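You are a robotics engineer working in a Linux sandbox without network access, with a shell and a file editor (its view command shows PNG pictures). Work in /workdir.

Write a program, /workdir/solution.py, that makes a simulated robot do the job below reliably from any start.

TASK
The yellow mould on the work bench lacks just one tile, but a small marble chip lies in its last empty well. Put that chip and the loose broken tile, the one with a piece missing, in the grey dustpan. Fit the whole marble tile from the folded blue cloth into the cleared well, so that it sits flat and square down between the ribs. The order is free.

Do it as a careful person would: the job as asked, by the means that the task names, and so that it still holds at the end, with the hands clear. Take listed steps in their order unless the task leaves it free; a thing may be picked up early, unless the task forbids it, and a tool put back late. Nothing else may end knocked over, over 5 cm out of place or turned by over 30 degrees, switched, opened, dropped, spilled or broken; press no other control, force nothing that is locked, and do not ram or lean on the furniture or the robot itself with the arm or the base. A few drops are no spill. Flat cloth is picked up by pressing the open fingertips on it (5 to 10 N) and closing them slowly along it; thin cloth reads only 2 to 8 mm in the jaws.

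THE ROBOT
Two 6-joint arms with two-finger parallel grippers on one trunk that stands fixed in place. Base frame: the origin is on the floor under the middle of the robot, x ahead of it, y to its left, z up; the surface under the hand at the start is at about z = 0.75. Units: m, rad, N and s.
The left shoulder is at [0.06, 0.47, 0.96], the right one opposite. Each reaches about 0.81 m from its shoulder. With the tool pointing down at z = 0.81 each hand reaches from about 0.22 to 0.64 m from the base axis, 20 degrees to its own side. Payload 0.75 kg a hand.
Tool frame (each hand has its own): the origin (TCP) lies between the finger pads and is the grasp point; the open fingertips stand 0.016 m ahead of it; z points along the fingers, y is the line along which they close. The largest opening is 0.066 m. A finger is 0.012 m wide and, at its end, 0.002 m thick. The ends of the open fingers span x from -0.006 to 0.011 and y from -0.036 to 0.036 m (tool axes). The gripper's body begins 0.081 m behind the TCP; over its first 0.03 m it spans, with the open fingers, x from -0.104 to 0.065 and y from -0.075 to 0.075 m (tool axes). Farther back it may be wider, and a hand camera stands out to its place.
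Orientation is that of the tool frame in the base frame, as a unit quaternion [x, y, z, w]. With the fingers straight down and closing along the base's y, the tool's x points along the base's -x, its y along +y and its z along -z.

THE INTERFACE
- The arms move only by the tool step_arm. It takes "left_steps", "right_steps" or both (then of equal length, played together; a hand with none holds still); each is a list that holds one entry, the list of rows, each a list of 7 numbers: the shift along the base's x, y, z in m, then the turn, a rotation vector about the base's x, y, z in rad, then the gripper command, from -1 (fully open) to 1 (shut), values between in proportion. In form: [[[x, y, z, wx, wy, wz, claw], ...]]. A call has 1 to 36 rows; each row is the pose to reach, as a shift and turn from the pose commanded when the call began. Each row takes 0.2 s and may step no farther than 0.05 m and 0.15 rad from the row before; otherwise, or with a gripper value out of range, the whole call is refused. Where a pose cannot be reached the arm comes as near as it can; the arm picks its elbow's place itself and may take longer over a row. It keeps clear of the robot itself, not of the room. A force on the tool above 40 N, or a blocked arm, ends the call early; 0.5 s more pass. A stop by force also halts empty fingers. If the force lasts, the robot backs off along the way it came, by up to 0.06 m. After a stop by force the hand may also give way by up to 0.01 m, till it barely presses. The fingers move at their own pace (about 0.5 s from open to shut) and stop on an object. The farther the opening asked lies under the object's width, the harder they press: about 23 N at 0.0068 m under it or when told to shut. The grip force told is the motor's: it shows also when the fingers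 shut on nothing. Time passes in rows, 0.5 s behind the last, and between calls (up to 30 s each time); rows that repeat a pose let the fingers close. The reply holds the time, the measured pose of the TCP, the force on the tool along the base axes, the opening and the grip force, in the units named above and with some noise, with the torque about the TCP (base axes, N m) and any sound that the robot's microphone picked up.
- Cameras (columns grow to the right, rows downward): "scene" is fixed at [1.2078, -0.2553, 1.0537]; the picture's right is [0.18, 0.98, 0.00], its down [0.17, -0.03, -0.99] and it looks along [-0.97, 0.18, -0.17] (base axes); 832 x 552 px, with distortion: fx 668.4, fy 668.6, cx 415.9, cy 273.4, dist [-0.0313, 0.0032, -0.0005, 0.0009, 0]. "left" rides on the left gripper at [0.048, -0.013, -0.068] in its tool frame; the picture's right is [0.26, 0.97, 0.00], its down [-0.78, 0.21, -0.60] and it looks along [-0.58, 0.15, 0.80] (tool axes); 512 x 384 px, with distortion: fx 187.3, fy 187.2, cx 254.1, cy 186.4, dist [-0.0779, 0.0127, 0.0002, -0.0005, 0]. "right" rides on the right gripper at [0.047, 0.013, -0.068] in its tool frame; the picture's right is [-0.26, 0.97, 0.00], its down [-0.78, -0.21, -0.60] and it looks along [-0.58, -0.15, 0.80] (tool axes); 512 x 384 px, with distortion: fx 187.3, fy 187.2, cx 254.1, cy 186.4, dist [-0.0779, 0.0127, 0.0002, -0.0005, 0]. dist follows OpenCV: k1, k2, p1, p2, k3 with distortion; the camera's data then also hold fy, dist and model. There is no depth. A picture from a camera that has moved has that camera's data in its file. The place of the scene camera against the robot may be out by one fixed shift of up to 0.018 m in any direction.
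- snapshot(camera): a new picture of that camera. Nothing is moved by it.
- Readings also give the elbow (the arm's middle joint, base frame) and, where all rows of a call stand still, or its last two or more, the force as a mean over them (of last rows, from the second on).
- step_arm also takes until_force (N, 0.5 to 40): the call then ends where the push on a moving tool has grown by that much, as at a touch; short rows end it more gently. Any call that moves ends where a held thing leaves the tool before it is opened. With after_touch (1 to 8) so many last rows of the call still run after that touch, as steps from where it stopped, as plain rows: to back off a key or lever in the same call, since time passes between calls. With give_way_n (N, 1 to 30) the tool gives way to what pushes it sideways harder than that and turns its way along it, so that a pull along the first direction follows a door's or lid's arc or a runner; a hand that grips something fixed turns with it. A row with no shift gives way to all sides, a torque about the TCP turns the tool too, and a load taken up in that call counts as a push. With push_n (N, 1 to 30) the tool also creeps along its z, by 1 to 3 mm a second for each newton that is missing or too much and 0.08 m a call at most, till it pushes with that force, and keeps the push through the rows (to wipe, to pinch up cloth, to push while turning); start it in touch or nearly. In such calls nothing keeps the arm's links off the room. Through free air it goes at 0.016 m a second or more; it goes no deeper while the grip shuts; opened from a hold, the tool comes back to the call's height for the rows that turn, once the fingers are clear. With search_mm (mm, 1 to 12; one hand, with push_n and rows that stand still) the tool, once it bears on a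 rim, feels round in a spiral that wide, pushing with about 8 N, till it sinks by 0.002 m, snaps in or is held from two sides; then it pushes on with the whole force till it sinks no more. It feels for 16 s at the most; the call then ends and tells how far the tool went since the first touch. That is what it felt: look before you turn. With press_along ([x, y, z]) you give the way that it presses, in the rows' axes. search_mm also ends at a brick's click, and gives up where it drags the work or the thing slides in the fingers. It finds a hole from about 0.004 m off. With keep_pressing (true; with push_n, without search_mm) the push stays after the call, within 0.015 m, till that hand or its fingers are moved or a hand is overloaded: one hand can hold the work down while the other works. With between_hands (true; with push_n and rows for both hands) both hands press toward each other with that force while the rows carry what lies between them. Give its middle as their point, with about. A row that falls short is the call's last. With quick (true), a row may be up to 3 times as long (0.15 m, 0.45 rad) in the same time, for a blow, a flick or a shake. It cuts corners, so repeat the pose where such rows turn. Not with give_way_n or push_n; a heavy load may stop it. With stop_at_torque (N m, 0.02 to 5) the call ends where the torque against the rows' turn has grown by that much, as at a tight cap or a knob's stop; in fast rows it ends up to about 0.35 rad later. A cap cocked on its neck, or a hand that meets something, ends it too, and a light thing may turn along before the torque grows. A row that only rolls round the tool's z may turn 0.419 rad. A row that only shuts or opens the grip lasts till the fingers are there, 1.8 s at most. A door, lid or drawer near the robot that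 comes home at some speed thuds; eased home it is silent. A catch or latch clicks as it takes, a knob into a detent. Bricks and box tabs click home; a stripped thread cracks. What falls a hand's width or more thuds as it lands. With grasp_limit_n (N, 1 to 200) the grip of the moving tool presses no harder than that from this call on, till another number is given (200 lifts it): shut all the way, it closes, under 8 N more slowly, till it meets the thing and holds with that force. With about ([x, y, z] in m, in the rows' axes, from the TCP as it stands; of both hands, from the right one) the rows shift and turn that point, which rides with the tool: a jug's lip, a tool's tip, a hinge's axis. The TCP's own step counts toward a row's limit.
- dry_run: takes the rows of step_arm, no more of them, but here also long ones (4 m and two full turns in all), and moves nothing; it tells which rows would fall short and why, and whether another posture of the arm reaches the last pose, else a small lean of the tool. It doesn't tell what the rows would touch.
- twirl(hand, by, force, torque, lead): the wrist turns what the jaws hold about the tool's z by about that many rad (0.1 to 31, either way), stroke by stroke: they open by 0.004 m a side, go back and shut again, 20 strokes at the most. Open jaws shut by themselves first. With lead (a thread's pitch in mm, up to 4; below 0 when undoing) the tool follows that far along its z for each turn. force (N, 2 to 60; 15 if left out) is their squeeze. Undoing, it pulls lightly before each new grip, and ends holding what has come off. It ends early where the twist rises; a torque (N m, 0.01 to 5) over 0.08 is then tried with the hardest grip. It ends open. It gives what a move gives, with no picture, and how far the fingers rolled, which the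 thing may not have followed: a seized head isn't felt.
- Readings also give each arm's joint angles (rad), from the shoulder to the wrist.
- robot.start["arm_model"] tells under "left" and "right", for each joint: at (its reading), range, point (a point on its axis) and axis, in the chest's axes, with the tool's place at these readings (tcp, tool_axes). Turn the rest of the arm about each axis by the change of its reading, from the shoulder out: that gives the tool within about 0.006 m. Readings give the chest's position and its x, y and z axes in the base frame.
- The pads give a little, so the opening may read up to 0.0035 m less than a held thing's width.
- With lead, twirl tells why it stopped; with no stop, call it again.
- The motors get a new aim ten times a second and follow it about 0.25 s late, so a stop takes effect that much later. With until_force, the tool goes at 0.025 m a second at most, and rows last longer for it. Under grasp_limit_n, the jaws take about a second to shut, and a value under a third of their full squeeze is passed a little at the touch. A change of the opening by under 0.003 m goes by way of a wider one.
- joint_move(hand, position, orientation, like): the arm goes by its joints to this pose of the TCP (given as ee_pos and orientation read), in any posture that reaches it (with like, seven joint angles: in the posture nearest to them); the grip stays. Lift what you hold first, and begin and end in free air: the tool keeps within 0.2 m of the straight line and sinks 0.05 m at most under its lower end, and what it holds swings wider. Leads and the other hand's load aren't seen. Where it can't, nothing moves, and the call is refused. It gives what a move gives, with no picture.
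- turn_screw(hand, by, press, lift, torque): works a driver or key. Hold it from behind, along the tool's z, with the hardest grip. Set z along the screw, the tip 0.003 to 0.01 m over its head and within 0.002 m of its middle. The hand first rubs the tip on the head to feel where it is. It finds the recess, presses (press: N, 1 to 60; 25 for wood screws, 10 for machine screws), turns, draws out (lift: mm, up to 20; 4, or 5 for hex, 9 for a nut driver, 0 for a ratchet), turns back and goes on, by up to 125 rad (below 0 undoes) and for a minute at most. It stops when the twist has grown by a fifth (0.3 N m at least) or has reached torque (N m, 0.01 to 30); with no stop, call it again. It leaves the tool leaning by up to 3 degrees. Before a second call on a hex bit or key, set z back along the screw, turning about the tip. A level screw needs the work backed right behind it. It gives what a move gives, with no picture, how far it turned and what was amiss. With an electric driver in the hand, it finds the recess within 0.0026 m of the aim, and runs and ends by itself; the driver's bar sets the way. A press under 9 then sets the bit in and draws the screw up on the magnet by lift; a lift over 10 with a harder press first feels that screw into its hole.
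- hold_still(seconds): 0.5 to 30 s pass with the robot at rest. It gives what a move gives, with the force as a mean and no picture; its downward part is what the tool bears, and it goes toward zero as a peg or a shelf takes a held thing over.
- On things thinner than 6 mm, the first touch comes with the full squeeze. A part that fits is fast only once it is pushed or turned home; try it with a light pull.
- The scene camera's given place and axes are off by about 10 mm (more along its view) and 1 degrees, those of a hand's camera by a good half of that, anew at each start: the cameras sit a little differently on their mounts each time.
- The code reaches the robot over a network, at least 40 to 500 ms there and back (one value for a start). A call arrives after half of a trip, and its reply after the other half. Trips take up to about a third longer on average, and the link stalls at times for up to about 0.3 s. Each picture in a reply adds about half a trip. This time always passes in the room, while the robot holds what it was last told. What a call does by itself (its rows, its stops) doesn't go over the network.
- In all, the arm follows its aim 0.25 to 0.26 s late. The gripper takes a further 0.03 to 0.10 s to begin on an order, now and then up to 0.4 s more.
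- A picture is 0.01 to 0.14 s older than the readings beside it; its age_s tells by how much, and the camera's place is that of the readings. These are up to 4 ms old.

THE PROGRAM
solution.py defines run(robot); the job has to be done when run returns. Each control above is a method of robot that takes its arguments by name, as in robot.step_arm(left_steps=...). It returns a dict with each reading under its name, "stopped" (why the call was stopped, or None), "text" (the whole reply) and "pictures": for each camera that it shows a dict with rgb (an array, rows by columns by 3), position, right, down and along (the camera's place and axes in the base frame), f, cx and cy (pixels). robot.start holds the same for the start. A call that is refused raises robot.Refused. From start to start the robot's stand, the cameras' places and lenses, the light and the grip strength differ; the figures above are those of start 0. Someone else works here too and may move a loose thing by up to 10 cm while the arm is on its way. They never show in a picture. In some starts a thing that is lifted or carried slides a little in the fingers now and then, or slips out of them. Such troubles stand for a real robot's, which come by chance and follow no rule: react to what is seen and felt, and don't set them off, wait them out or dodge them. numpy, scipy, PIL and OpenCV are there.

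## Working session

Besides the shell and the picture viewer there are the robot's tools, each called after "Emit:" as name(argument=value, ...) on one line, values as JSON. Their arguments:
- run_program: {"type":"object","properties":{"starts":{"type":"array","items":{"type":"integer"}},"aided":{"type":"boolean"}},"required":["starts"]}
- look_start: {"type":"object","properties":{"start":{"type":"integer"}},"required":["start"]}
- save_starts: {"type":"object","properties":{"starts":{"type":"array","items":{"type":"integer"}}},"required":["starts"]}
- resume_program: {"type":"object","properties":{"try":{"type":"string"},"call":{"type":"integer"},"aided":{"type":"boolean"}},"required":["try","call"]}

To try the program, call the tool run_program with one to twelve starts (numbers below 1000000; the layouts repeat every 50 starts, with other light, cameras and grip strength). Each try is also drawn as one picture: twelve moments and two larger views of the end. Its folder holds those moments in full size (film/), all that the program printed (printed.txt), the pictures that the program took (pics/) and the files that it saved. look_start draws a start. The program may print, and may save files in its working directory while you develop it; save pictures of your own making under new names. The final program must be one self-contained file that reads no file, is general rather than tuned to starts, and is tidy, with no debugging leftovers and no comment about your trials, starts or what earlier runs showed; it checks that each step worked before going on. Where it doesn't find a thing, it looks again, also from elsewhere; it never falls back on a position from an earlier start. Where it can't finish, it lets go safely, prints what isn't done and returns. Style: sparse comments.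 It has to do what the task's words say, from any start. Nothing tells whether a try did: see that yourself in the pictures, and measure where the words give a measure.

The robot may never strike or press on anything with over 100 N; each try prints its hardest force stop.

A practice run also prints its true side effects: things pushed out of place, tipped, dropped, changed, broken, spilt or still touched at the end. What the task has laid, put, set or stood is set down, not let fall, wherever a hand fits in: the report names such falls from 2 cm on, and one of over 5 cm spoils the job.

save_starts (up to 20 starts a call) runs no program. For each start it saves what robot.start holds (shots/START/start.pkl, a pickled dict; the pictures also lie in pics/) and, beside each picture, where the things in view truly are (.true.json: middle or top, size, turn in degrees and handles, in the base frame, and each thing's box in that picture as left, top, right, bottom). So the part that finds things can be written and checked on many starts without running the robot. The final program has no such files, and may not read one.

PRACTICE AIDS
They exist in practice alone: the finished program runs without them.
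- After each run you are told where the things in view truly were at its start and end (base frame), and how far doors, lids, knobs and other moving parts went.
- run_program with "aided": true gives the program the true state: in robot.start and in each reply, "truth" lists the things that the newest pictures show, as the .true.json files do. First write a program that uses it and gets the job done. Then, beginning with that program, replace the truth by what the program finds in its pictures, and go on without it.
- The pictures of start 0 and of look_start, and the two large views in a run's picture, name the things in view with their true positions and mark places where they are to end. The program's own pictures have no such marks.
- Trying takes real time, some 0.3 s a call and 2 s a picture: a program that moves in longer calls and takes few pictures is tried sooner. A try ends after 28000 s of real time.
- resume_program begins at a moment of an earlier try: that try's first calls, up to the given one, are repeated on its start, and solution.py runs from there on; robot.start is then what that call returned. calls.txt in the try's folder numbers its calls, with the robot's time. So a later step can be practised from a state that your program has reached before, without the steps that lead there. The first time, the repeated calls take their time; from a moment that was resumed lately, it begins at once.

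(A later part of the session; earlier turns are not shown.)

View /workdir/sheet_031.png

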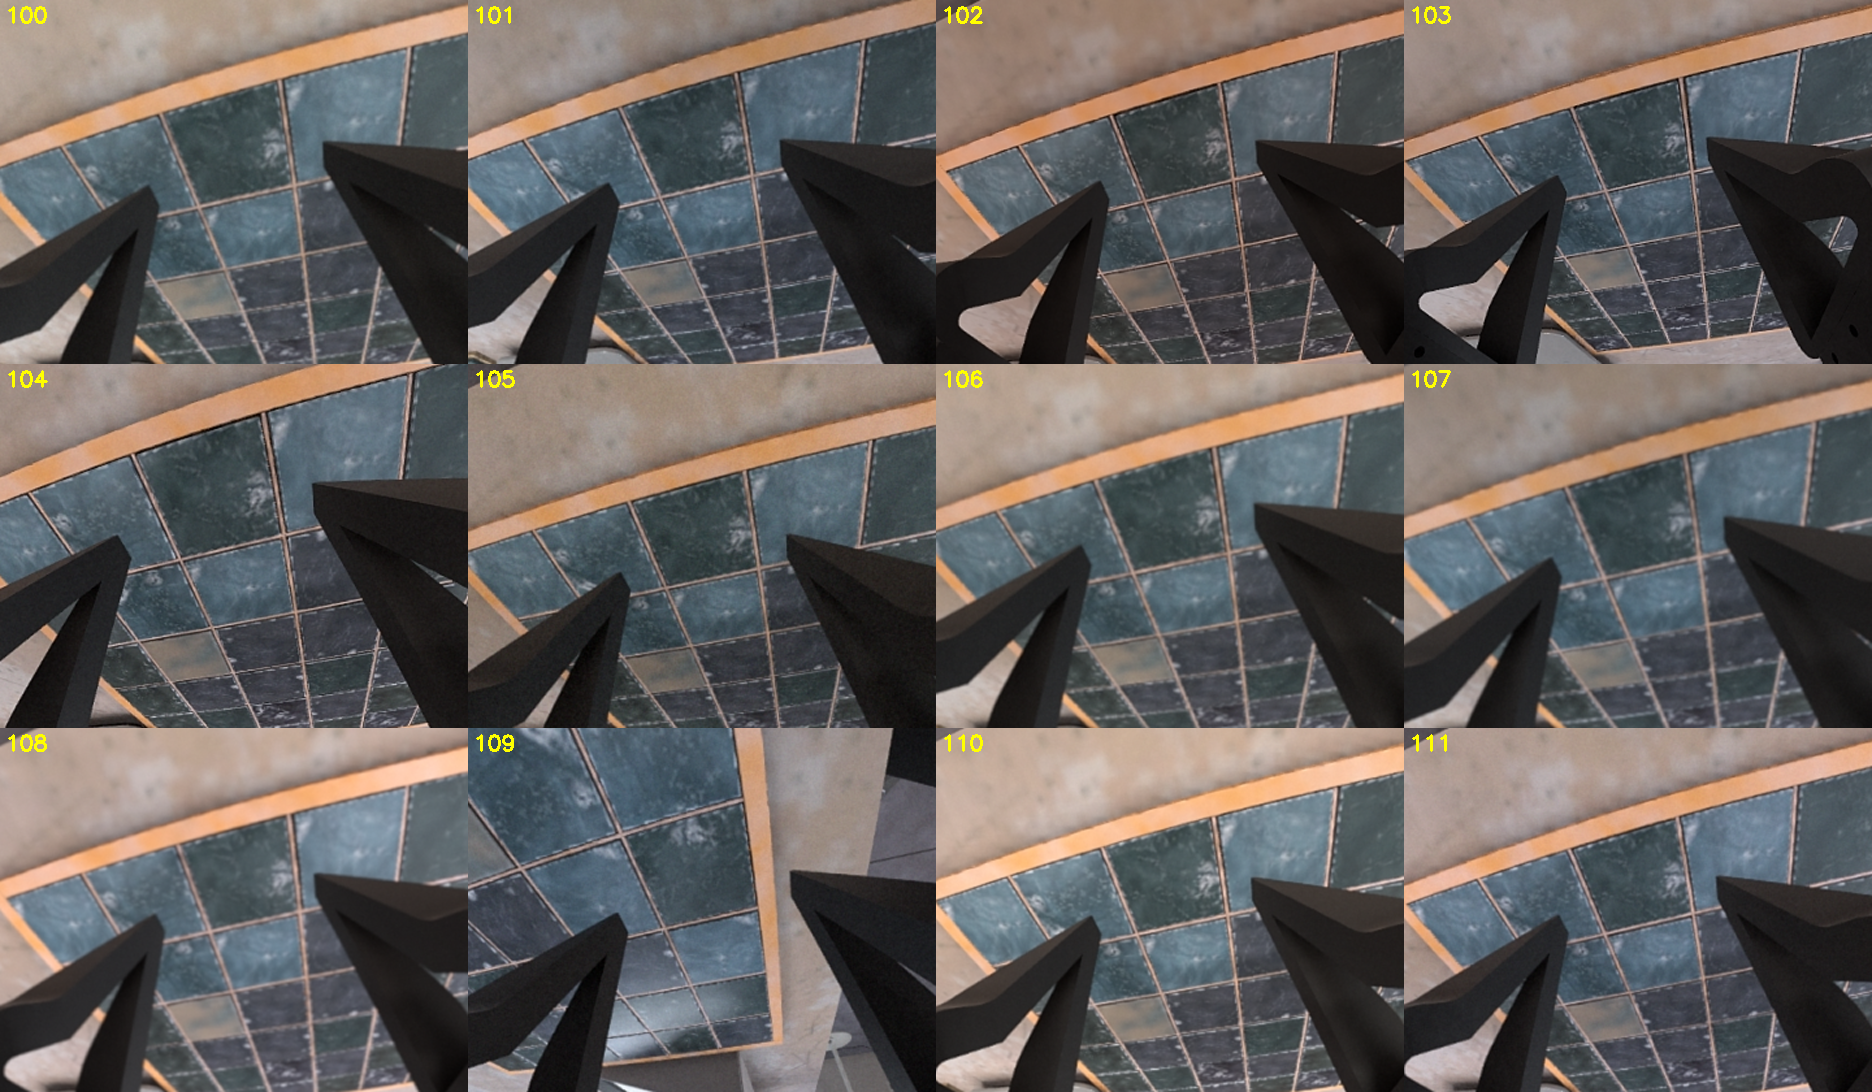

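View /workdir/sheet_109.png

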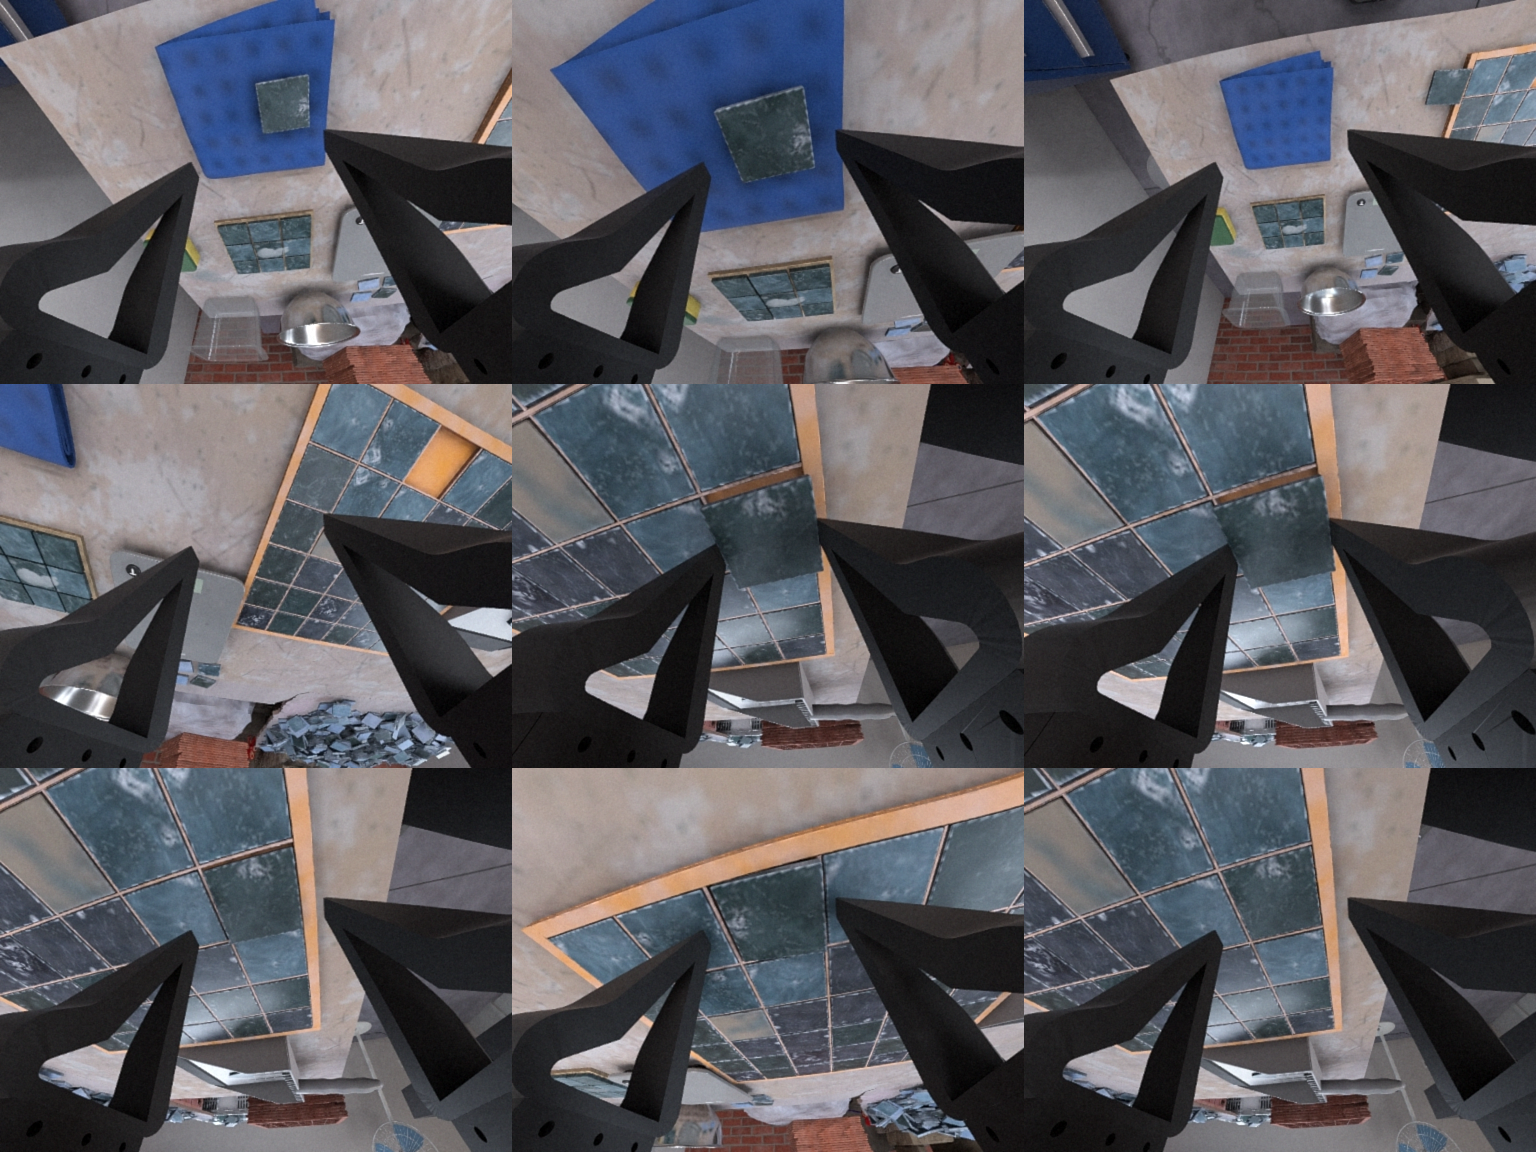

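Emit:
run_program(starts=[112,113,114,115,116,117,118,119,120,121,122,123])

```text
start 112: the program ran to its end; ended at 223 s after 122 calls; force stops 0; side effects: none; picture: runs/032_start112/film.png
truly, at the start (base frame, m): broken tile middle [0.395, 0.125, 0.753], turned -90.0 degrees; dustpan top [0.52, 0.23, 0.755], turned 0.0 degrees; marble chip middle [0.427, -0.082, 0.755], turned -90.0 degrees; marble tile middle [0.45, -0.46, 0.773], turned -90.0 degrees; first row third well top [0.427, -0.082, 0.753], turned 90.0 degrees; marble tile middle [0.427, 0.071, 0.756], turned 180.0 degrees; marble tile middle [0.478, 0.071, 0.756], turned 90.0 degrees; marble tile middle [0.427, 0.02, 0.756], turned 90.0 degrees; marble tile middle [0.479, 0.02, 0.756], turned 90.0 degrees; dustpan middle [0.482, 0.23, 0.782], turned 0.0 degrees; marble tile middle [0.53, 0.071, 0.756], turned 0.0 degrees; marble tile middle [0.427, -0.184, 0.756], turned -90.0 degrees; marble tile middle [0.427, -0.133, 0.756], turned -90.0 degrees; marble tile middle [0.427, -0.031, 0.756], turned -90.0 degrees; marble tile middle [0.53, 0.02, 0.756], turned 180.0 degrees; marble tile middle [0.478, -0.184, 0.756], turned -90.0 degrees
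truly, at the end (base frame, m): broken tile middle [0.539, 0.245, 0.757], turned -115.0 degrees; dustpan top [0.52, 0.229, 0.755], turned 0.0 degrees; marble chip middle [0.528, 0.183, 0.756], turned -13.0 degrees; marble tile middle [0.428, -0.082, 0.756], turned -90.0 degrees; first row third well top [0.427, -0.082, 0.753], turned 90.0 degrees; folded cleaning cloth middle [0.45, -0.49, 0.76], turned -90.0 degrees; marble tile middle [0.427, -0.184, 0.756], turned -90.0 degrees; marble tile middle [0.478, -0.184, 0.756], turned -90.0 degrees; dustpan middle [0.482, 0.23, 0.782], turned 0.0 degrees; marble tile middle [0.427, -0.133, 0.756], turned -90.0 degrees; marble tile middle [0.53, -0.184, 0.756], turned 180.0 degrees; marble tile middle [0.478, -0.133, 0.756], turned 180.0 degrees; kitchen scale tare button middle [0.634, -0.355, 0.769], slid to -0.0 (shut 0.0, open 0.002); marble tile middle [0.529, -0.133, 0.756], turned -90.0 degrees; marble tile middle [0.58, -0.184, 0.756], turned 180.0 degrees; marble tile middle [0.478, -0.083, 0.756], turned -90.0 degrees
truly, parts that move: kitchen scale tare button slides from 0 (shut) to 2 (open) mm: -0 at the start, -0 to -0 on the way, -0 at the end

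start 113: the program ran to its end; ended at 253 s after 143 calls; force stops 0; side effects: none; picture: runs/032_start113/film.png
truly, at the start (base frame, m): broken tile middle [0.295, 0.225, 0.753], turned -90.0 degrees; dustpan top [0.42, 0.33, 0.755], turned 0.0 degrees; marble chip middle [0.328, 0.018, 0.755], turned -90.0 degrees; marble tile middle [0.35, -0.36, 0.773], turned -90.0 degrees; first row third well top [0.328, 0.018, 0.753], turned 90.0 degrees; marble tile middle [0.327, -0.084, 0.756], turned -90.0 degrees; marble tile middle [0.378, -0.084, 0.756], turned -90.0 degrees; marble tile middle [0.327, -0.033, 0.756], turned -90.0 degrees; marble tile middle [0.379, -0.033, 0.756], turned 180.0 degrees; marble tile middle [0.43, -0.084, 0.756], turned 180.0 degrees; marble tile middle [0.429, -0.033, 0.756], turned -90.0 degrees; marble tile middle [0.379, 0.018, 0.756], turned -90.0 degrees; marble tile middle [0.481, -0.084, 0.756], turned 180.0 degrees; marble tile middle [0.429, 0.018, 0.756], turned -90.0 degrees; marble tile middle [0.481, -0.033, 0.756], turned 90.0 degrees; marble tile middle [0.328, 0.069, 0.756], turned -90.0 degrees
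truly, at the end (base frame, m): broken tile middle [0.442, 0.347, 0.757], turned -108.0 degrees; dustpan top [0.42, 0.33, 0.755], turned 0.0 degrees; marble chip middle [0.433, 0.278, 0.756], turned -15.0 degrees; marble tile middle [0.331, 0.017, 0.756], turned -90.0 degrees; first row third well top [0.331, 0.017, 0.753], turned 90.0 degrees; folded cleaning cloth middle [0.35, -0.39, 0.76], turned -90.0 degrees; dustpan middle [0.382, 0.33, 0.782], turned 0.0 degrees; marble tile middle [0.33, 0.17, 0.756], turned -180.0 degrees; marble tile middle [0.381, 0.17, 0.756], turned 90.0 degrees; kitchen scale tare button middle [0.534, -0.255, 0.769], slid to -0.0 (shut 0.0, open 0.002); marble tile middle [0.432, 0.17, 0.756], turned 0.0 degrees; marble tile middle [0.483, 0.171, 0.756], turned -180.0 degrees; marble tile middle [0.33, 0.119, 0.756], turned 90.0 degrees; marble tile middle [0.381, 0.119, 0.756], turned 90.0 degrees; marble tile middle [0.432, 0.119, 0.756], turned -180.0 degrees; mosaic sample board middle [0.595, -0.405, 0.756], turned -90.0 degrees
truly, parts that move: kitchen scale tare button slides from 0 (shut) to 2 (open) mm: -0 at the start, -0 to -0 on the way, -0 at the end

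start 114: the program ran to its end; ended at 201 s after 102 calls; force stops 0; side effects: none; picture: runs/032_start114/film.png
truly, at the start (base frame, m): broken tile middle [0.295, 0.175, 0.753], turned -90.0 degrees; dustpan top [0.42, 0.28, 0.755], turned 0.0 degrees; marble chip middle [0.327, -0.032, 0.755], turned -90.0 degrees; marble tile middle [0.35, -0.41, 0.773], turned -90.0 degrees; first row third well top [0.327, -0.032, 0.753], turned 90.0 degrees; kitchen scale tare button middle [0.534, -0.305, 0.769], slid to -0.0 (shut 0.0, open 0.002); marble tile middle [0.43, -0.134, 0.756], turned 180.0 degrees; marble tile middle [0.48, -0.134, 0.756], turned 180.0 degrees; marble tile middle [0.378, -0.134, 0.756], turned -90.0 degrees; marble tile middle [0.532, -0.134, 0.756], turned 0.0 degrees; marble tile middle [0.327, -0.134, 0.756], turned -90.0 degrees; marble tile middle [0.429, -0.083, 0.756], turned -90.0 degrees; marble tile middle [0.481, -0.083, 0.756], turned 90.0 degrees; marble tile middle [0.379, -0.083, 0.756], turned 180.0 degrees; marble tile middle [0.327, 0.121, 0.756], turned 180.0 degrees; marble tile middle [0.327, 0.07, 0.756], turned 90.0 degrees
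truly, at the end (base frame, m): broken tile middle [0.439, 0.298, 0.757], turned -113.0 degrees; dustpan top [0.42, 0.28, 0.755], turned 0.0 degrees; marble chip middle [0.432, 0.228, 0.756], turned -20.0 degrees; marble tile middle [0.328, -0.033, 0.756], turned -90.0 degrees; first row third well top [0.327, -0.032, 0.753], turned 90.0 degrees; folded cleaning cloth middle [0.35, -0.44, 0.76], turned -90.0 degrees; dustpan middle [0.382, 0.28, 0.782], turned 0.0 degrees; kitchen scale tare button middle [0.534, -0.305, 0.769], slid to -0.0 (shut 0.0, open 0.002); marble tile middle [0.327, -0.134, 0.756], turned -90.0 degrees; marble tile middle [0.378, -0.134, 0.756], turned -90.0 degrees; marble tile middle [0.327, 0.121, 0.756], turned 180.0 degrees; marble tile middle [0.378, 0.121, 0.756], turned 90.0 degrees; marble tile middle [0.43, -0.134, 0.756], turned 180.0 degrees; marble tile middle [0.43, 0.121, 0.756], turned 0.0 degrees; marble tile middle [0.481, -0.134, 0.756], turned 180.0 degrees; mosaic sample board middle [0.595, -0.455, 0.756], turned -90.0 degrees
truly, parts that move: kitchen scale tare button slides from 0 (shut) to 2 (open) mm: -0 at the start, -0 to -0 on the way, -0 at the end

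start 115: the program ran to its end; ended at 202 s after 116 calls; force stops 0; side effects: none; picture: runs/032_start115/film.png
truly, at the start (base frame, m): broken tile middle [0.395, 0.175, 0.753], turned -90.0 degrees; dustpan top [0.52, 0.28, 0.755], turned 0.0 degrees; marble chip middle [0.427, -0.032, 0.755], turned -90.0 degrees; marble tile middle [0.45, -0.41, 0.773], turned -90.0 degrees; first row third well top [0.427, -0.032, 0.753], turned 90.0 degrees; marble tile middle [0.427, 0.121, 0.756], turned 180.0 degrees; marble tile middle [0.427, 0.07, 0.756], turned 90.0 degrees; marble tile middle [0.427, -0.134, 0.756], turned -90.0 degrees; marble tile middle [0.427, -0.083, 0.756], turned -90.0 degrees; marble tile middle [0.428, 0.019, 0.756], turned -90.0 degrees; marble tile middle [0.478, 0.121, 0.756], turned 90.0 degrees; marble tile middle [0.479, 0.07, 0.756], turned 90.0 degrees; marble tile middle [0.478, -0.134, 0.756], turned -90.0 degrees; marble tile middle [0.479, -0.083, 0.756], turned 180.0 degrees; marble tile middle [0.478, 0.019, 0.756], turned 180.0 degrees; marble tile middle [0.53, 0.121, 0.756], turned 0.0 degrees
truly, at the end (base frame, m): broken tile middle [0.542, 0.296, 0.757], turned -111.0 degrees; dustpan top [0.52, 0.28, 0.755], turned 0.0 degrees; marble chip middle [0.527, 0.23, 0.756], turned -12.0 degrees; marble tile middle [0.43, -0.032, 0.756], turned -90.0 degrees; first row third well top [0.431, -0.032, 0.753], turned 90.0 degrees; folded cleaning cloth middle [0.45, -0.44, 0.76], turned -90.0 degrees; dustpan middle [0.482, 0.28, 0.782], turned 0.0 degrees; marble tile middle [0.43, -0.134, 0.756], turned -90.0 degrees; marble tile middle [0.481, -0.134, 0.756], turned -90.0 degrees;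 marble tile middle [0.43, 0.121, 0.756], turned -180.0 degrees; marble tile middle [0.43, -0.083, 0.756], turned -90.0 degrees; marble tile middle [0.481, 0.121, 0.756], turned 90.0 degrees; kitchen scale tare button middle [0.634, -0.305, 0.769], slid to -0.0 (shut 0.0, open 0.002); marble tile middle [0.532, -0.134, 0.756], turned -180.0 degrees; marble tile middle [0.481, -0.083, 0.756], turned -180.0 degrees; marble tile middle [0.43, 0.07, 0.756], turned 90.0 degrees
truly, parts that move: kitchen scale tare button slides from 0 (shut) to 2 (open) mm: -0 at the start, -0 to -0 on the way, -0 at the end

start 116: the program ran to its end; ended at 185 s after 106 calls; force stops 0; side effects: none; picture: runs/032_start116/film.png
truly, at the start (base frame, m): broken tile middle [0.345, 0.125, 0.753], turned -90.0 degrees; dustpan top [0.47, 0.23, 0.755], turned 0.0 degrees; marble chip middle [0.377, -0.082, 0.755], turned -90.0 degrees; marble tile middle [0.4, -0.46, 0.773], turned -90.0 degrees; first row third well top [0.377, -0.082, 0.753], turned 90.0 degrees; marble tile middle [0.377, -0.184, 0.756], turned -90.0 degrees; marble tile middle [0.428, -0.184, 0.756], turned -90.0 degrees; marble tile middle [0.377, -0.133, 0.756], turned -90.0 degrees; marble tile middle [0.377, 0.071, 0.756], turned 180.0 degrees; marble tile middle [0.428, -0.133, 0.756], turned 180.0 degrees; marble tile middle [0.48, -0.184, 0.756], turned 180.0 degrees; marble tile middle [0.377, 0.02, 0.756], turned 90.0 degrees; marble tile middle [0.479, -0.133, 0.756], turned -90.0 degrees; marble tile middle [0.428, -0.082, 0.756], turned -90.0 degrees; marble tile middle [0.428, 0.071, 0.756], turned 90.0 degrees; marble tile middle [0.377, -0.031, 0.756], turned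 -90.0 degrees
truly, at the end (base frame, m): broken tile middle [0.485, 0.246, 0.757], turned -118.0 degrees; dustpan top [0.469, 0.226, 0.755], turned 0.0 degrees; marble chip middle [0.475, 0.181, 0.756], turned -19.0 degrees; marble tile middle [0.377, -0.083, 0.756], turned -90.0 degrees; first row third well top [0.377, -0.083, 0.753], turned 90.0 degrees; folded cleaning cloth middle [0.4, -0.491, 0.76], turned -90.0 degrees; dustpan middle [0.431, 0.226, 0.782], turned 0.0 degrees; marble tile middle [0.378, -0.184, 0.756], turned -90.0 degrees; marble tile middle [0.429, -0.184, 0.756], turned -90.0 degrees; marble tile middle [0.48, -0.185, 0.756], turned -180.0 degrees; kitchen scale tare button middle [0.584, -0.355, 0.769], slid to -0.0 (shut 0.0, open 0.002); marble tile middle [0.377, -0.133, 0.756], turned -90.0 degrees; marble tile middle [0.429, -0.134, 0.756], turned -180.0 degrees; marble tile middle [0.531, -0.184, 0.756], turned -180.0 degrees; marble tile middle [0.479, -0.133, 0.756], turned -90.0 degrees; marble tile middle [0.428, -0.082, 0.756], turned -90.0 degrees
truly, parts that move: kitchen scale tare button slides from 0 (shut) to 2 (open) mm: -0 at the start, -0 to -0 on the way, -0 at the end

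start 117: the program ran to its end; ended at 197 s after 111 calls; force stops 0; side effects: none; picture: runs/032_start117/film.png
truly, at the start (base frame, m): broken tile middle [0.345, 0.175, 0.753], turned -90.0 degrees; dustpan top [0.47, 0.28, 0.755], turned 0.0 degrees; marble chip middle [0.377, -0.032, 0.755], turned -90.0 degrees; marble tile middle [0.4, -0.41, 0.773], turned -90.0 degrees; first row third well top [0.377, -0.032, 0.753], turned 90.0 degrees; marble tile middle [0.377, 0.121, 0.756], turned 180.0 degrees; marble tile middle [0.377, 0.07, 0.756], turned 90.0 degrees; marble tile middle [0.378, 0.019, 0.756], turned -90.0 degrees; marble tile middle [0.428, 0.121, 0.756], turned 90.0 degrees; marble tile middle [0.429, 0.07, 0.756], turned 90.0 degrees; marble tile middle [0.428, 0.019, 0.756], turned 180.0 degrees; marble tile middle [0.48, 0.121, 0.756], turned 0.0 degrees; marble tile middle [0.48, 0.07, 0.756], turned 180.0 degrees; marble tile middle [0.428, -0.032, 0.756], turned -90.0 degrees; marble tile middle [0.48, 0.019, 0.756], turned 0.0 degrees; marble tile middle [0.377, -0.083, 0.756], turned -90.0 degrees
truly, at the end (base frame, m): broken tile middle [0.492, 0.299, 0.757], turned -112.0 degrees; dustpan top [0.47, 0.28, 0.755], turned 0.0 degrees; marble chip middle [0.475, 0.233, 0.756], turned -15.0 degrees; marble tile middle [0.378, -0.032, 0.756], turned -90.0 degrees; first row third well top [0.378, -0.032, 0.753], turned 90.0 degrees; folded cleaning cloth middle [0.4, -0.441, 0.76], turned -90.0 degrees; dustpan middle [0.432, 0.28, 0.782], turned 0.0 degrees; marble tile middle [0.377, -0.134, 0.756], turned -90.0 degrees; marble tile middle [0.428, -0.134, 0.756], turned -90.0 degrees; kitchen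 scale tare button middle [0.584, -0.305, 0.769], slid to -0.0 (shut 0.0, open 0.002); marble tile middle [0.377, 0.121, 0.756], turned 180.0 degrees; marble tile middle [0.428, 0.121, 0.756], turned 90.0 degrees; marble tile middle [0.48, -0.134, 0.756], turned 180.0 degrees; marble tile middle [0.377, -0.083, 0.756], turned -90.0 degrees; marble tile middle [0.48, 0.121, 0.756], turned 0.0 degrees; marble tile middle [0.429, -0.083, 0.756], turned 180.0 degrees
truly, parts that move: kitchen scale tare button slides from 0 (shut) to 2 (open) mm: -0 at the start, -0 to -0 on the way, -0 at the end

start 118: the program ran to its end; ended at 188 s after 106 calls; force stops 0; side effects: none; picture: runs/032_start118/film.png
truly, at the start (base frame, m): broken tile middle [0.395, 0.125, 0.753], turned -90.0 degrees; dustpan top [0.52, 0.23, 0.755], turned 0.0 degrees; marble chip middle [0.427, -0.082, 0.755], turned -90.0 degrees; marble tile middle [0.45, -0.46, 0.773], turned -90.0 degrees; first row third well top [0.427, -0.082, 0.753], turned 90.0 degrees; marble tile middle [0.427, 0.071, 0.756], turned 180.0 degrees; marble tile middle [0.427, 0.02, 0.756], turned 90.0 degrees; marble tile middle [0.427, -0.184, 0.756], turned -90.0 degrees; marble tile middle [0.478, 0.071, 0.756], turned 90.0 degrees; marble tile middle [0.427, -0.031, 0.756], turned -90.0 degrees; marble tile middle [0.479, 0.02, 0.756], turned 90.0 degrees; marble tile middle [0.427, -0.133, 0.756], turned -90.0 degrees; marble tile middle [0.478, -0.184, 0.756], turned -90.0 degrees; marble tile middle [0.478, -0.031, 0.756], turned 180.0 degrees; marble tile middle [0.53, 0.071, 0.756], turned 0.0 degrees; marble tile middle [0.478, -0.133, 0.756], turned 180.0 degrees
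truly, at the end (base frame, m): broken tile middle [0.539, 0.249, 0.757], turned -115.0 degrees; dustpan top [0.52, 0.23, 0.755], turned 0.0 degrees; marble chip middle [0.524, 0.185, 0.756], turned -8.0 degrees; marble tile middle [0.427, -0.083, 0.756], turned -90.0 degrees; first row third well top [0.427, -0.082, 0.753], turned 90.0 degrees; folded cleaning cloth middle [0.45, -0.491, 0.76], turned -90.0 degrees; marble tile middle [0.427, -0.184, 0.756], turned -90.0 degrees; dustpan middle [0.482, 0.23, 0.782], turned 0.0 degrees; marble tile middle [0.478, -0.184, 0.756], turned -90.0 degrees; marble tile middle [0.427, -0.133, 0.756], turned -90.0 degrees; marble tile middle [0.53, -0.184, 0.756], turned 180.0 degrees; marble tile middle [0.478, -0.133, 0.756], turned 180.0 degrees; kitchen scale tare button middle [0.634, -0.355, 0.769], slid to -0.0 (shut 0.0, open 0.002); marble tile middle [0.529, -0.133, 0.756], turned -90.0 degrees; marble tile middle [0.58, -0.184, 0.756], turned 180.0 degrees; marble tile middle [0.427, 0.071, 0.756], turned 180.0 degrees
truly, parts that move: kitchen scale tare button slides from 0 (shut) to 2 (open) mm: -0 at the start, -0 to -0 on the way, -0 at the end

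start 119: the program ran to its end; ended at 290 s after 140 calls; force stops 0; side effects: none; picture: runs/032_start119/film.png
truly, at the start (base frame, m): broken tile middle [0.295, 0.225, 0.753], turned -90.0 degrees; dustpan top [0.42, 0.33, 0.755], turned 0.0 degrees; marble chip middle [0.327, 0.018, 0.755], turned -90.0 degrees; marble tile middle [0.35, -0.36, 0.773], turned -90.0 degrees; first row third well top [0.327, 0.018, 0.753], turned 90.0 degrees; marble tile middle [0.327, -0.084, 0.756], turned -90.0 degrees; marble tile middle [0.378, -0.084, 0.756], turned -90.0 degrees; marble tile middle [0.327, -0.033, 0.756], turned -90.0 degrees; marble tile middle [0.379, -0.033, 0.756], turned -180.0 degrees; marble tile middle [0.43, -0.084, 0.756], turned 180.0 degrees; marble tile middle [0.429, -0.033, 0.756], turned -90.0 degrees; marble tile middle [0.378, 0.018, 0.756], turned -90.0 degrees; marble tile middle [0.429, 0.018, 0.756], turned -90.0 degrees; marble tile middle [0.481, -0.084, 0.756], turned 180.0 degrees; marble tile middle [0.481, -0.033, 0.756], turned 90.0 degrees; marble tile middle [0.327, 0.069, 0.756], turned -90.0 degrees
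truly, at the end (base frame, m): broken tile middle [0.44, 0.348, 0.757], turned -108.0 degrees; dustpan top [0.42, 0.33, 0.755], turned 0.0 degrees; marble chip middle [0.428, 0.284, 0.756], turned -14.0 degrees; marble tile middle [0.328, 0.017, 0.756], turned -180.0 degrees; first row third well top [0.328, 0.018, 0.753], turned 90.0 degrees; folded cleaning cloth middle [0.35, -0.39, 0.76], turned -90.0 degrees; dustpan middle [0.382, 0.33, 0.782], turned 0.0 degrees; marble tile middle [0.328, 0.171, 0.756], turned -180.0 degrees; marble tile middle [0.379, 0.171, 0.756], turned 90.0 degrees; kitchen scale tare button middle [0.534, -0.255, 0.769], slid to -0.0 (shut 0.0, open 0.002); marble tile middle [0.43, 0.171, 0.756], turned 0.0 degrees; marble tile middle [0.328, 0.12, 0.756], turned 90.0 degrees; marble tile middle [0.481, 0.171, 0.756], turned -180.0 degrees; marble tile middle [0.379, 0.12, 0.756], turned 90.0 degrees; marble tile middle [0.43, 0.12, 0.756], turned -180.0 degrees; mosaic sample board middle [0.595, -0.405, 0.756], turned -90.0 degrees
truly, parts that move: kitchen scale tare button slides from 0 (shut) to 2 (open) mm: -0 at the start, -0 to -0 on the way, -0 at the end
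tile: the right arm stopped: stopped in row 11 (right hand): the held thing left the tool; the commanded pose is now the measured one
tile: the right arm stopped: stopped in row 17 (right hand): the held thing left the tool; the commanded pose is now the measured one

start 120: the program ran to its end; ended at 175 s after 106 calls; force stops 0; side effects: none; picture: runs/032_start120/film.png
truly, at the start (base frame, m): broken tile middle [0.295, 0.175, 0.753], turned -90.0 degrees; dustpan top [0.42, 0.28, 0.755], turned 0.0 degrees; marble chip middle [0.327, -0.032, 0.755], turned -90.0 degrees; marble tile middle [0.35, -0.41, 0.773], turned -90.0 degrees; first row third well top [0.327, -0.032, 0.753], turned 90.0 degrees; marble tile middle [0.327, 0.121, 0.756], turned 180.0 degrees; marble tile middle [0.327, 0.07, 0.756], turned 90.0 degrees; marble tile middle [0.378, 0.121, 0.756], turned 90.0 degrees; marble tile middle [0.379, 0.07, 0.756], turned 90.0 degrees; marble tile middle [0.328, 0.019, 0.756], turned -90.0 degrees; marble tile middle [0.43, 0.121, 0.756], turned 0.0 degrees; marble tile middle [0.378, 0.019, 0.756], turned 180.0 degrees; marble tile middle [0.43, 0.07, 0.756], turned 180.0 degrees; marble tile middle [0.43, 0.019, 0.756], turned 0.0 degrees; marble tile middle [0.378, -0.032, 0.756], turned -90.0 degrees; marble tile middle [0.48, 0.121, 0.756], turned 180.0 degrees
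truly, at the end (base frame, m): broken tile middle [0.438, 0.298, 0.757], turned -115.0 degrees; dustpan top [0.42, 0.28, 0.755], turned 0.0 degrees; marble chip middle [0.429, 0.229, 0.756], turned -19.0 degrees; marble tile middle [0.327, -0.032, 0.756], turned -90.0 degrees; first row third well top [0.328, -0.032, 0.753], turned 90.0 degrees; folded cleaning cloth middle [0.35, -0.44, 0.76], turned -90.0 degrees; dustpan middle [0.382, 0.28, 0.782], turned 0.0 degrees; kitchen scale tare button middle [0.534, -0.305, 0.769], slid to -0.0 (shut 0.0, open 0.002); marble tile middle [0.328, -0.134, 0.756], turned -90.0 degrees; marble tile middle [0.379, -0.134, 0.756], turned -90.0 degrees; marble tile middle [0.43, -0.134, 0.756], turned -180.0 degrees; marble tile middle [0.327, 0.121, 0.756], turned -180.0 degrees; marble tile middle [0.378, 0.121, 0.756], turned 90.0 degrees; marble tile middle [0.43, 0.121, 0.756], turned 0.0 degrees; marble tile middle [0.481, -0.134, 0.756], turned -180.0 degrees; mosaic sample board middle [0.595, -0.455, 0.756], turned -90.0 degrees
truly, parts that move: kitchen scale tare button slides from 0 (shut) to 2 (open) mm: -0 at the start, -0 to -0 on the way, -0 at the end

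start 121: the program ran to its end; ended at 1471 s after 671 calls; force stops 0; side effects: dustpan was pushed out of place; picture: runs/032_start121/film.png
truly, at the start (base frame, m): broken tile middle [0.395, 0.175, 0.753], turned -90.0 degrees; dustpan top [0.52, 0.28, 0.755], turned 0.0 degrees; marble chip middle [0.427, -0.032, 0.755], turned -90.0 degrees; marble tile middle [0.45, -0.41, 0.773], turned -90.0 degrees; first row third well top [0.427, -0.032, 0.753], turned 90.0 degrees; marble tile middle [0.427, -0.134, 0.756], turned -90.0 degrees; marble tile middle [0.427, -0.083, 0.756], turned -90.0 degrees; marble tile middle [0.478, -0.134, 0.756], turned -90.0 degrees; marble tile middle [0.479, -0.083, 0.756], turned -180.0 degrees; marble tile middle [0.478, -0.032, 0.756], turned -90.0 degrees; marble tile middle [0.427, 0.019, 0.756], turned -90.0 degrees; marble tile middle [0.53, -0.134, 0.756], turned 180.0 degrees; marble tile middle [0.529, -0.083, 0.756], turned -90.0 degrees; marble tile middle [0.478, 0.019, 0.756], turned 180.0 degrees; marble tile middle [0.529, -0.032, 0.756], turned -90.0 degrees; marble tile middle [0.427, 0.07, 0.756], turned 90.0 degrees
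truly, at the end (base frame, m): broken tile middle [0.537, 0.239, 0.753], turned -119.0 degrees; dustpan top [0.656, 0.355, 0.755], turned 18.0 degrees; marble chip middle [0.434, -0.037, 0.755], turned -41.0 degrees; marble tile middle [0.45, -0.41, 0.773], turned -90.0 degrees; first row third well top [0.43, -0.037, 0.753], turned 91.0 degrees; folded cleaning cloth middle [0.45, -0.44, 0.76], turned -90.0 degrees; marble tile middle [0.431, -0.139, 0.756], turned -89.0 degrees; marble tile middle [0.482, -0.138, 0.756], turned -89.0 degrees; marble tile middle [0.427, 0.116, 0.756], turned -179.0 degrees; marble tile middle [0.43, -0.088, 0.756], turned -89.0 degrees; kitchen scale tare button middle [0.634, -0.305, 0.769], slid to -0.0 (shut 0.0, open 0.002); marble tile middle [0.479, 0.117, 0.756], turned 91.0 degrees; marble tile middle [0.533, -0.137, 0.756], turned -179.0 degrees; marble tile middle [0.481, -0.087, 0.756], turned -179.0 degrees; dustpan middle [0.62, 0.343, 0.782], turned 18.0 degrees; marble tile middle [0.428, 0.065, 0.756], turned 91.0 degrees
truly, parts that move: kitchen scale tare button slides from 0 (shut) to 2 (open) mm: -0 at the start, -0 to -0 on the way, -0 at the end
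broken tile: the left arm stopped: stopped in row 5 (left hand): the held thing left the tool; the commanded pose is now the measured one
broken tile: the fingers don't fit round the broken tile
broken tile: the fingers don't fit round the broken tile
broken tile: the left arm can't get there
broken tile: the left arm can't get there
broken tile: the left arm can't get there
broken tile: the left arm can't get there
broken tile: the left arm can't get there
broken tile: the left arm can't get there
broken tile: the left arm can't get there
broken tile: the left arm can't get there
broken tile: the fingers don't fit round the broken tile
broken tile: the left arm can't get there
broken tile: the left arm can't get there
broken tile: the left arm can't get there
broken tile: the left arm can't get there
broken tile: the left arm can't get there
chip: the left arm can't get there
chip: the left arm can't get there
chip: the left arm can't get there
chip: the left arm can't get there
chip: the left arm can't get there
chip: the left arm can't get there
chip: the left arm can't get there
chip: the left arm can't get there
chip: the left arm can't get there
chip: the left arm can't get there
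chip: the left arm can't get there
chip: the left arm can't get there
chip: the left arm can't get there
chip: the left arm can't get there
chip: the left arm can't get there
chip: the left arm can't get there
chip: the left arm can't get there
chip: the left arm can't get there
Not done: the broken tile is not in the dustpan.
Not done: the chip is not in the dustpan.
Not done: the whole tile does not sit in the well.

start 122: the program ran to its end; ended at 214 s after 106 calls; force stops 0; side effects: none; picture: runs/032_start122/film.png
truly, at the start (base frame, m): broken tile middle [0.345, 0.125, 0.753], turned -90.0 degrees; dustpan top [0.47, 0.23, 0.755], turned 0.0 degrees; marble chip middle [0.377, -0.082, 0.755], turned -90.0 degrees; marble tile middle [0.4, -0.46, 0.773], turned -90.0 degrees; first row third well top [0.377, -0.082, 0.753], turned 90.0 degrees; marble tile middle [0.377, -0.184, 0.756], turned -90.0 degrees; marble tile middle [0.428, -0.184, 0.756], turned -90.0 degrees; marble tile middle [0.377, -0.133, 0.756], turned -90.0 degrees; marble tile middle [0.428, -0.133, 0.756], turned 180.0 degrees; marble tile middle [0.48, -0.184, 0.756], turned 180.0 degrees; marble tile middle [0.479, -0.133, 0.756], turned -90.0 degrees; marble tile middle [0.377, 0.071, 0.756], turned 180.0 degrees; marble tile middle [0.428, -0.082, 0.756], turned -90.0 degrees; marble tile middle [0.377, 0.02, 0.756], turned 90.0 degrees; marble tile middle [0.53, -0.184, 0.756], turned 180.0 degrees; marble tile middle [0.479, -0.082, 0.756], turned -90.0 degrees
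truly, at the end (base frame, m): broken tile middle [0.491, 0.245, 0.757], turned -115.0 degrees; dustpan top [0.47, 0.23, 0.755], turned 0.0 degrees; marble chip middle [0.477, 0.181, 0.756], turned -19.0 degrees; marble tile middle [0.379, -0.083, 0.756], turned -90.0 degrees; first row third well top [0.379, -0.083, 0.753], turned 90.0 degrees; folded cleaning cloth middle [0.4, -0.488, 0.76], turned -90.0 degrees; marble tile middle [0.378, -0.185, 0.756], turned -90.0 degrees; dustpan middle [0.432, 0.23, 0.782], turned 0.0 degrees; marble tile middle [0.429, -0.185, 0.756], turned -90.0 degrees; marble tile middle [0.48, -0.185, 0.756], turned -180.0 degrees; kitchen scale tare button middle [0.584, -0.355, 0.769], slid to -0.0 (shut 0.0, open 0.002); marble tile middle [0.378, -0.134, 0.756], turned -90.0 degrees; marble tile middle [0.429, -0.134, 0.756], turned -180.0 degrees; marble tile middle [0.531, -0.184, 0.756], turned -180.0 degrees; marble tile middle [0.48, -0.134, 0.756], turned -90.0 degrees; marble tile middle [0.378, 0.07, 0.756], turned -180.0 degrees
truly, parts that move: kitchen scale tare button slides from 0 (shut) to 2 (open) mm: -0 at the start, -0 to -0 on the way, -0 at the end

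start 123: the program ran to its end; ended at 219 s after 119 calls; force stops 0; side effects: none; picture: runs/032_start123/film.png
truly, at the start (base frame, m): broken tile middle [0.345, 0.175, 0.753], turned -90.0 degrees; dustpan top [0.47, 0.28, 0.755], turned 0.0 degrees; marble chip middle [0.377, -0.032, 0.755], turned -90.0 degrees; marble tile middle [0.4, -0.41, 0.773], turned -90.0 degrees; first row third well top [0.377, -0.032, 0.753], turned 90.0 degrees; marble tile middle [0.377, 0.121, 0.756], turned 180.0 degrees; marble tile middle [0.428, 0.121, 0.756], turned 90.0 degrees; marble tile middle [0.377, 0.07, 0.756], turned 90.0 degrees; marble tile middle [0.429, 0.07, 0.756], turned 90.0 degrees; marble tile middle [0.48, 0.121, 0.756], turned 0.0 degrees; marble tile middle [0.48, 0.07, 0.756], turned 180.0 degrees; marble tile middle [0.377, -0.134, 0.756], turned -90.0 degrees; marble tile middle [0.378, 0.019, 0.756], turned -90.0 degrees; marble tile middle [0.428, 0.019, 0.756], turned 180.0 degrees; marble tile middle [0.377, -0.083, 0.756], turned -90.0 degrees; marble tile middle [0.53, 0.121, 0.756], turned 180.0 degrees
truly, at the end (base frame, m): broken tile middle [0.489, 0.293, 0.757], turned -112.0 degrees; dustpan top [0.469, 0.276, 0.755], turned 0.0 degrees; marble chip middle [0.475, 0.229, 0.756], turned -17.0 degrees; marble tile middle [0.378, -0.033, 0.756], turned -90.0 degrees; first row third well top [0.377, -0.033, 0.753], turned 90.0 degrees; folded cleaning cloth middle [0.4, -0.441, 0.76], turned -90.0 degrees; dustpan middle [0.431, 0.276, 0.782], turned 0.0 degrees; marble tile middle [0.377, -0.134, 0.756], turned -90.0 degrees; kitchen scale tare button middle [0.584, -0.305, 0.769], slid to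 -0.0 (shut 0.0, open 0.002); marble tile middle [0.428, -0.134, 0.756], turned -90.0 degrees; marble tile middle [0.377, 0.121, 0.756], turned 180.0 degrees; marble tile middle [0.428, 0.12, 0.756], turned 90.0 degrees; marble tile middle [0.479, -0.135, 0.756], turned 180.0 degrees; marble tile middle [0.377, -0.083, 0.756], turned -90.0 degrees; marble tile middle [0.479, 0.12, 0.756], turned 0.0 degrees; marble tile middle [0.428, -0.084, 0.756], turned 180.0 degrees
truly, parts that move: kitchen scale tare button slides from 0 (shut) to 2 (open) mm: -0 at the start, -0 to -0 on the way, -0 at the end
```

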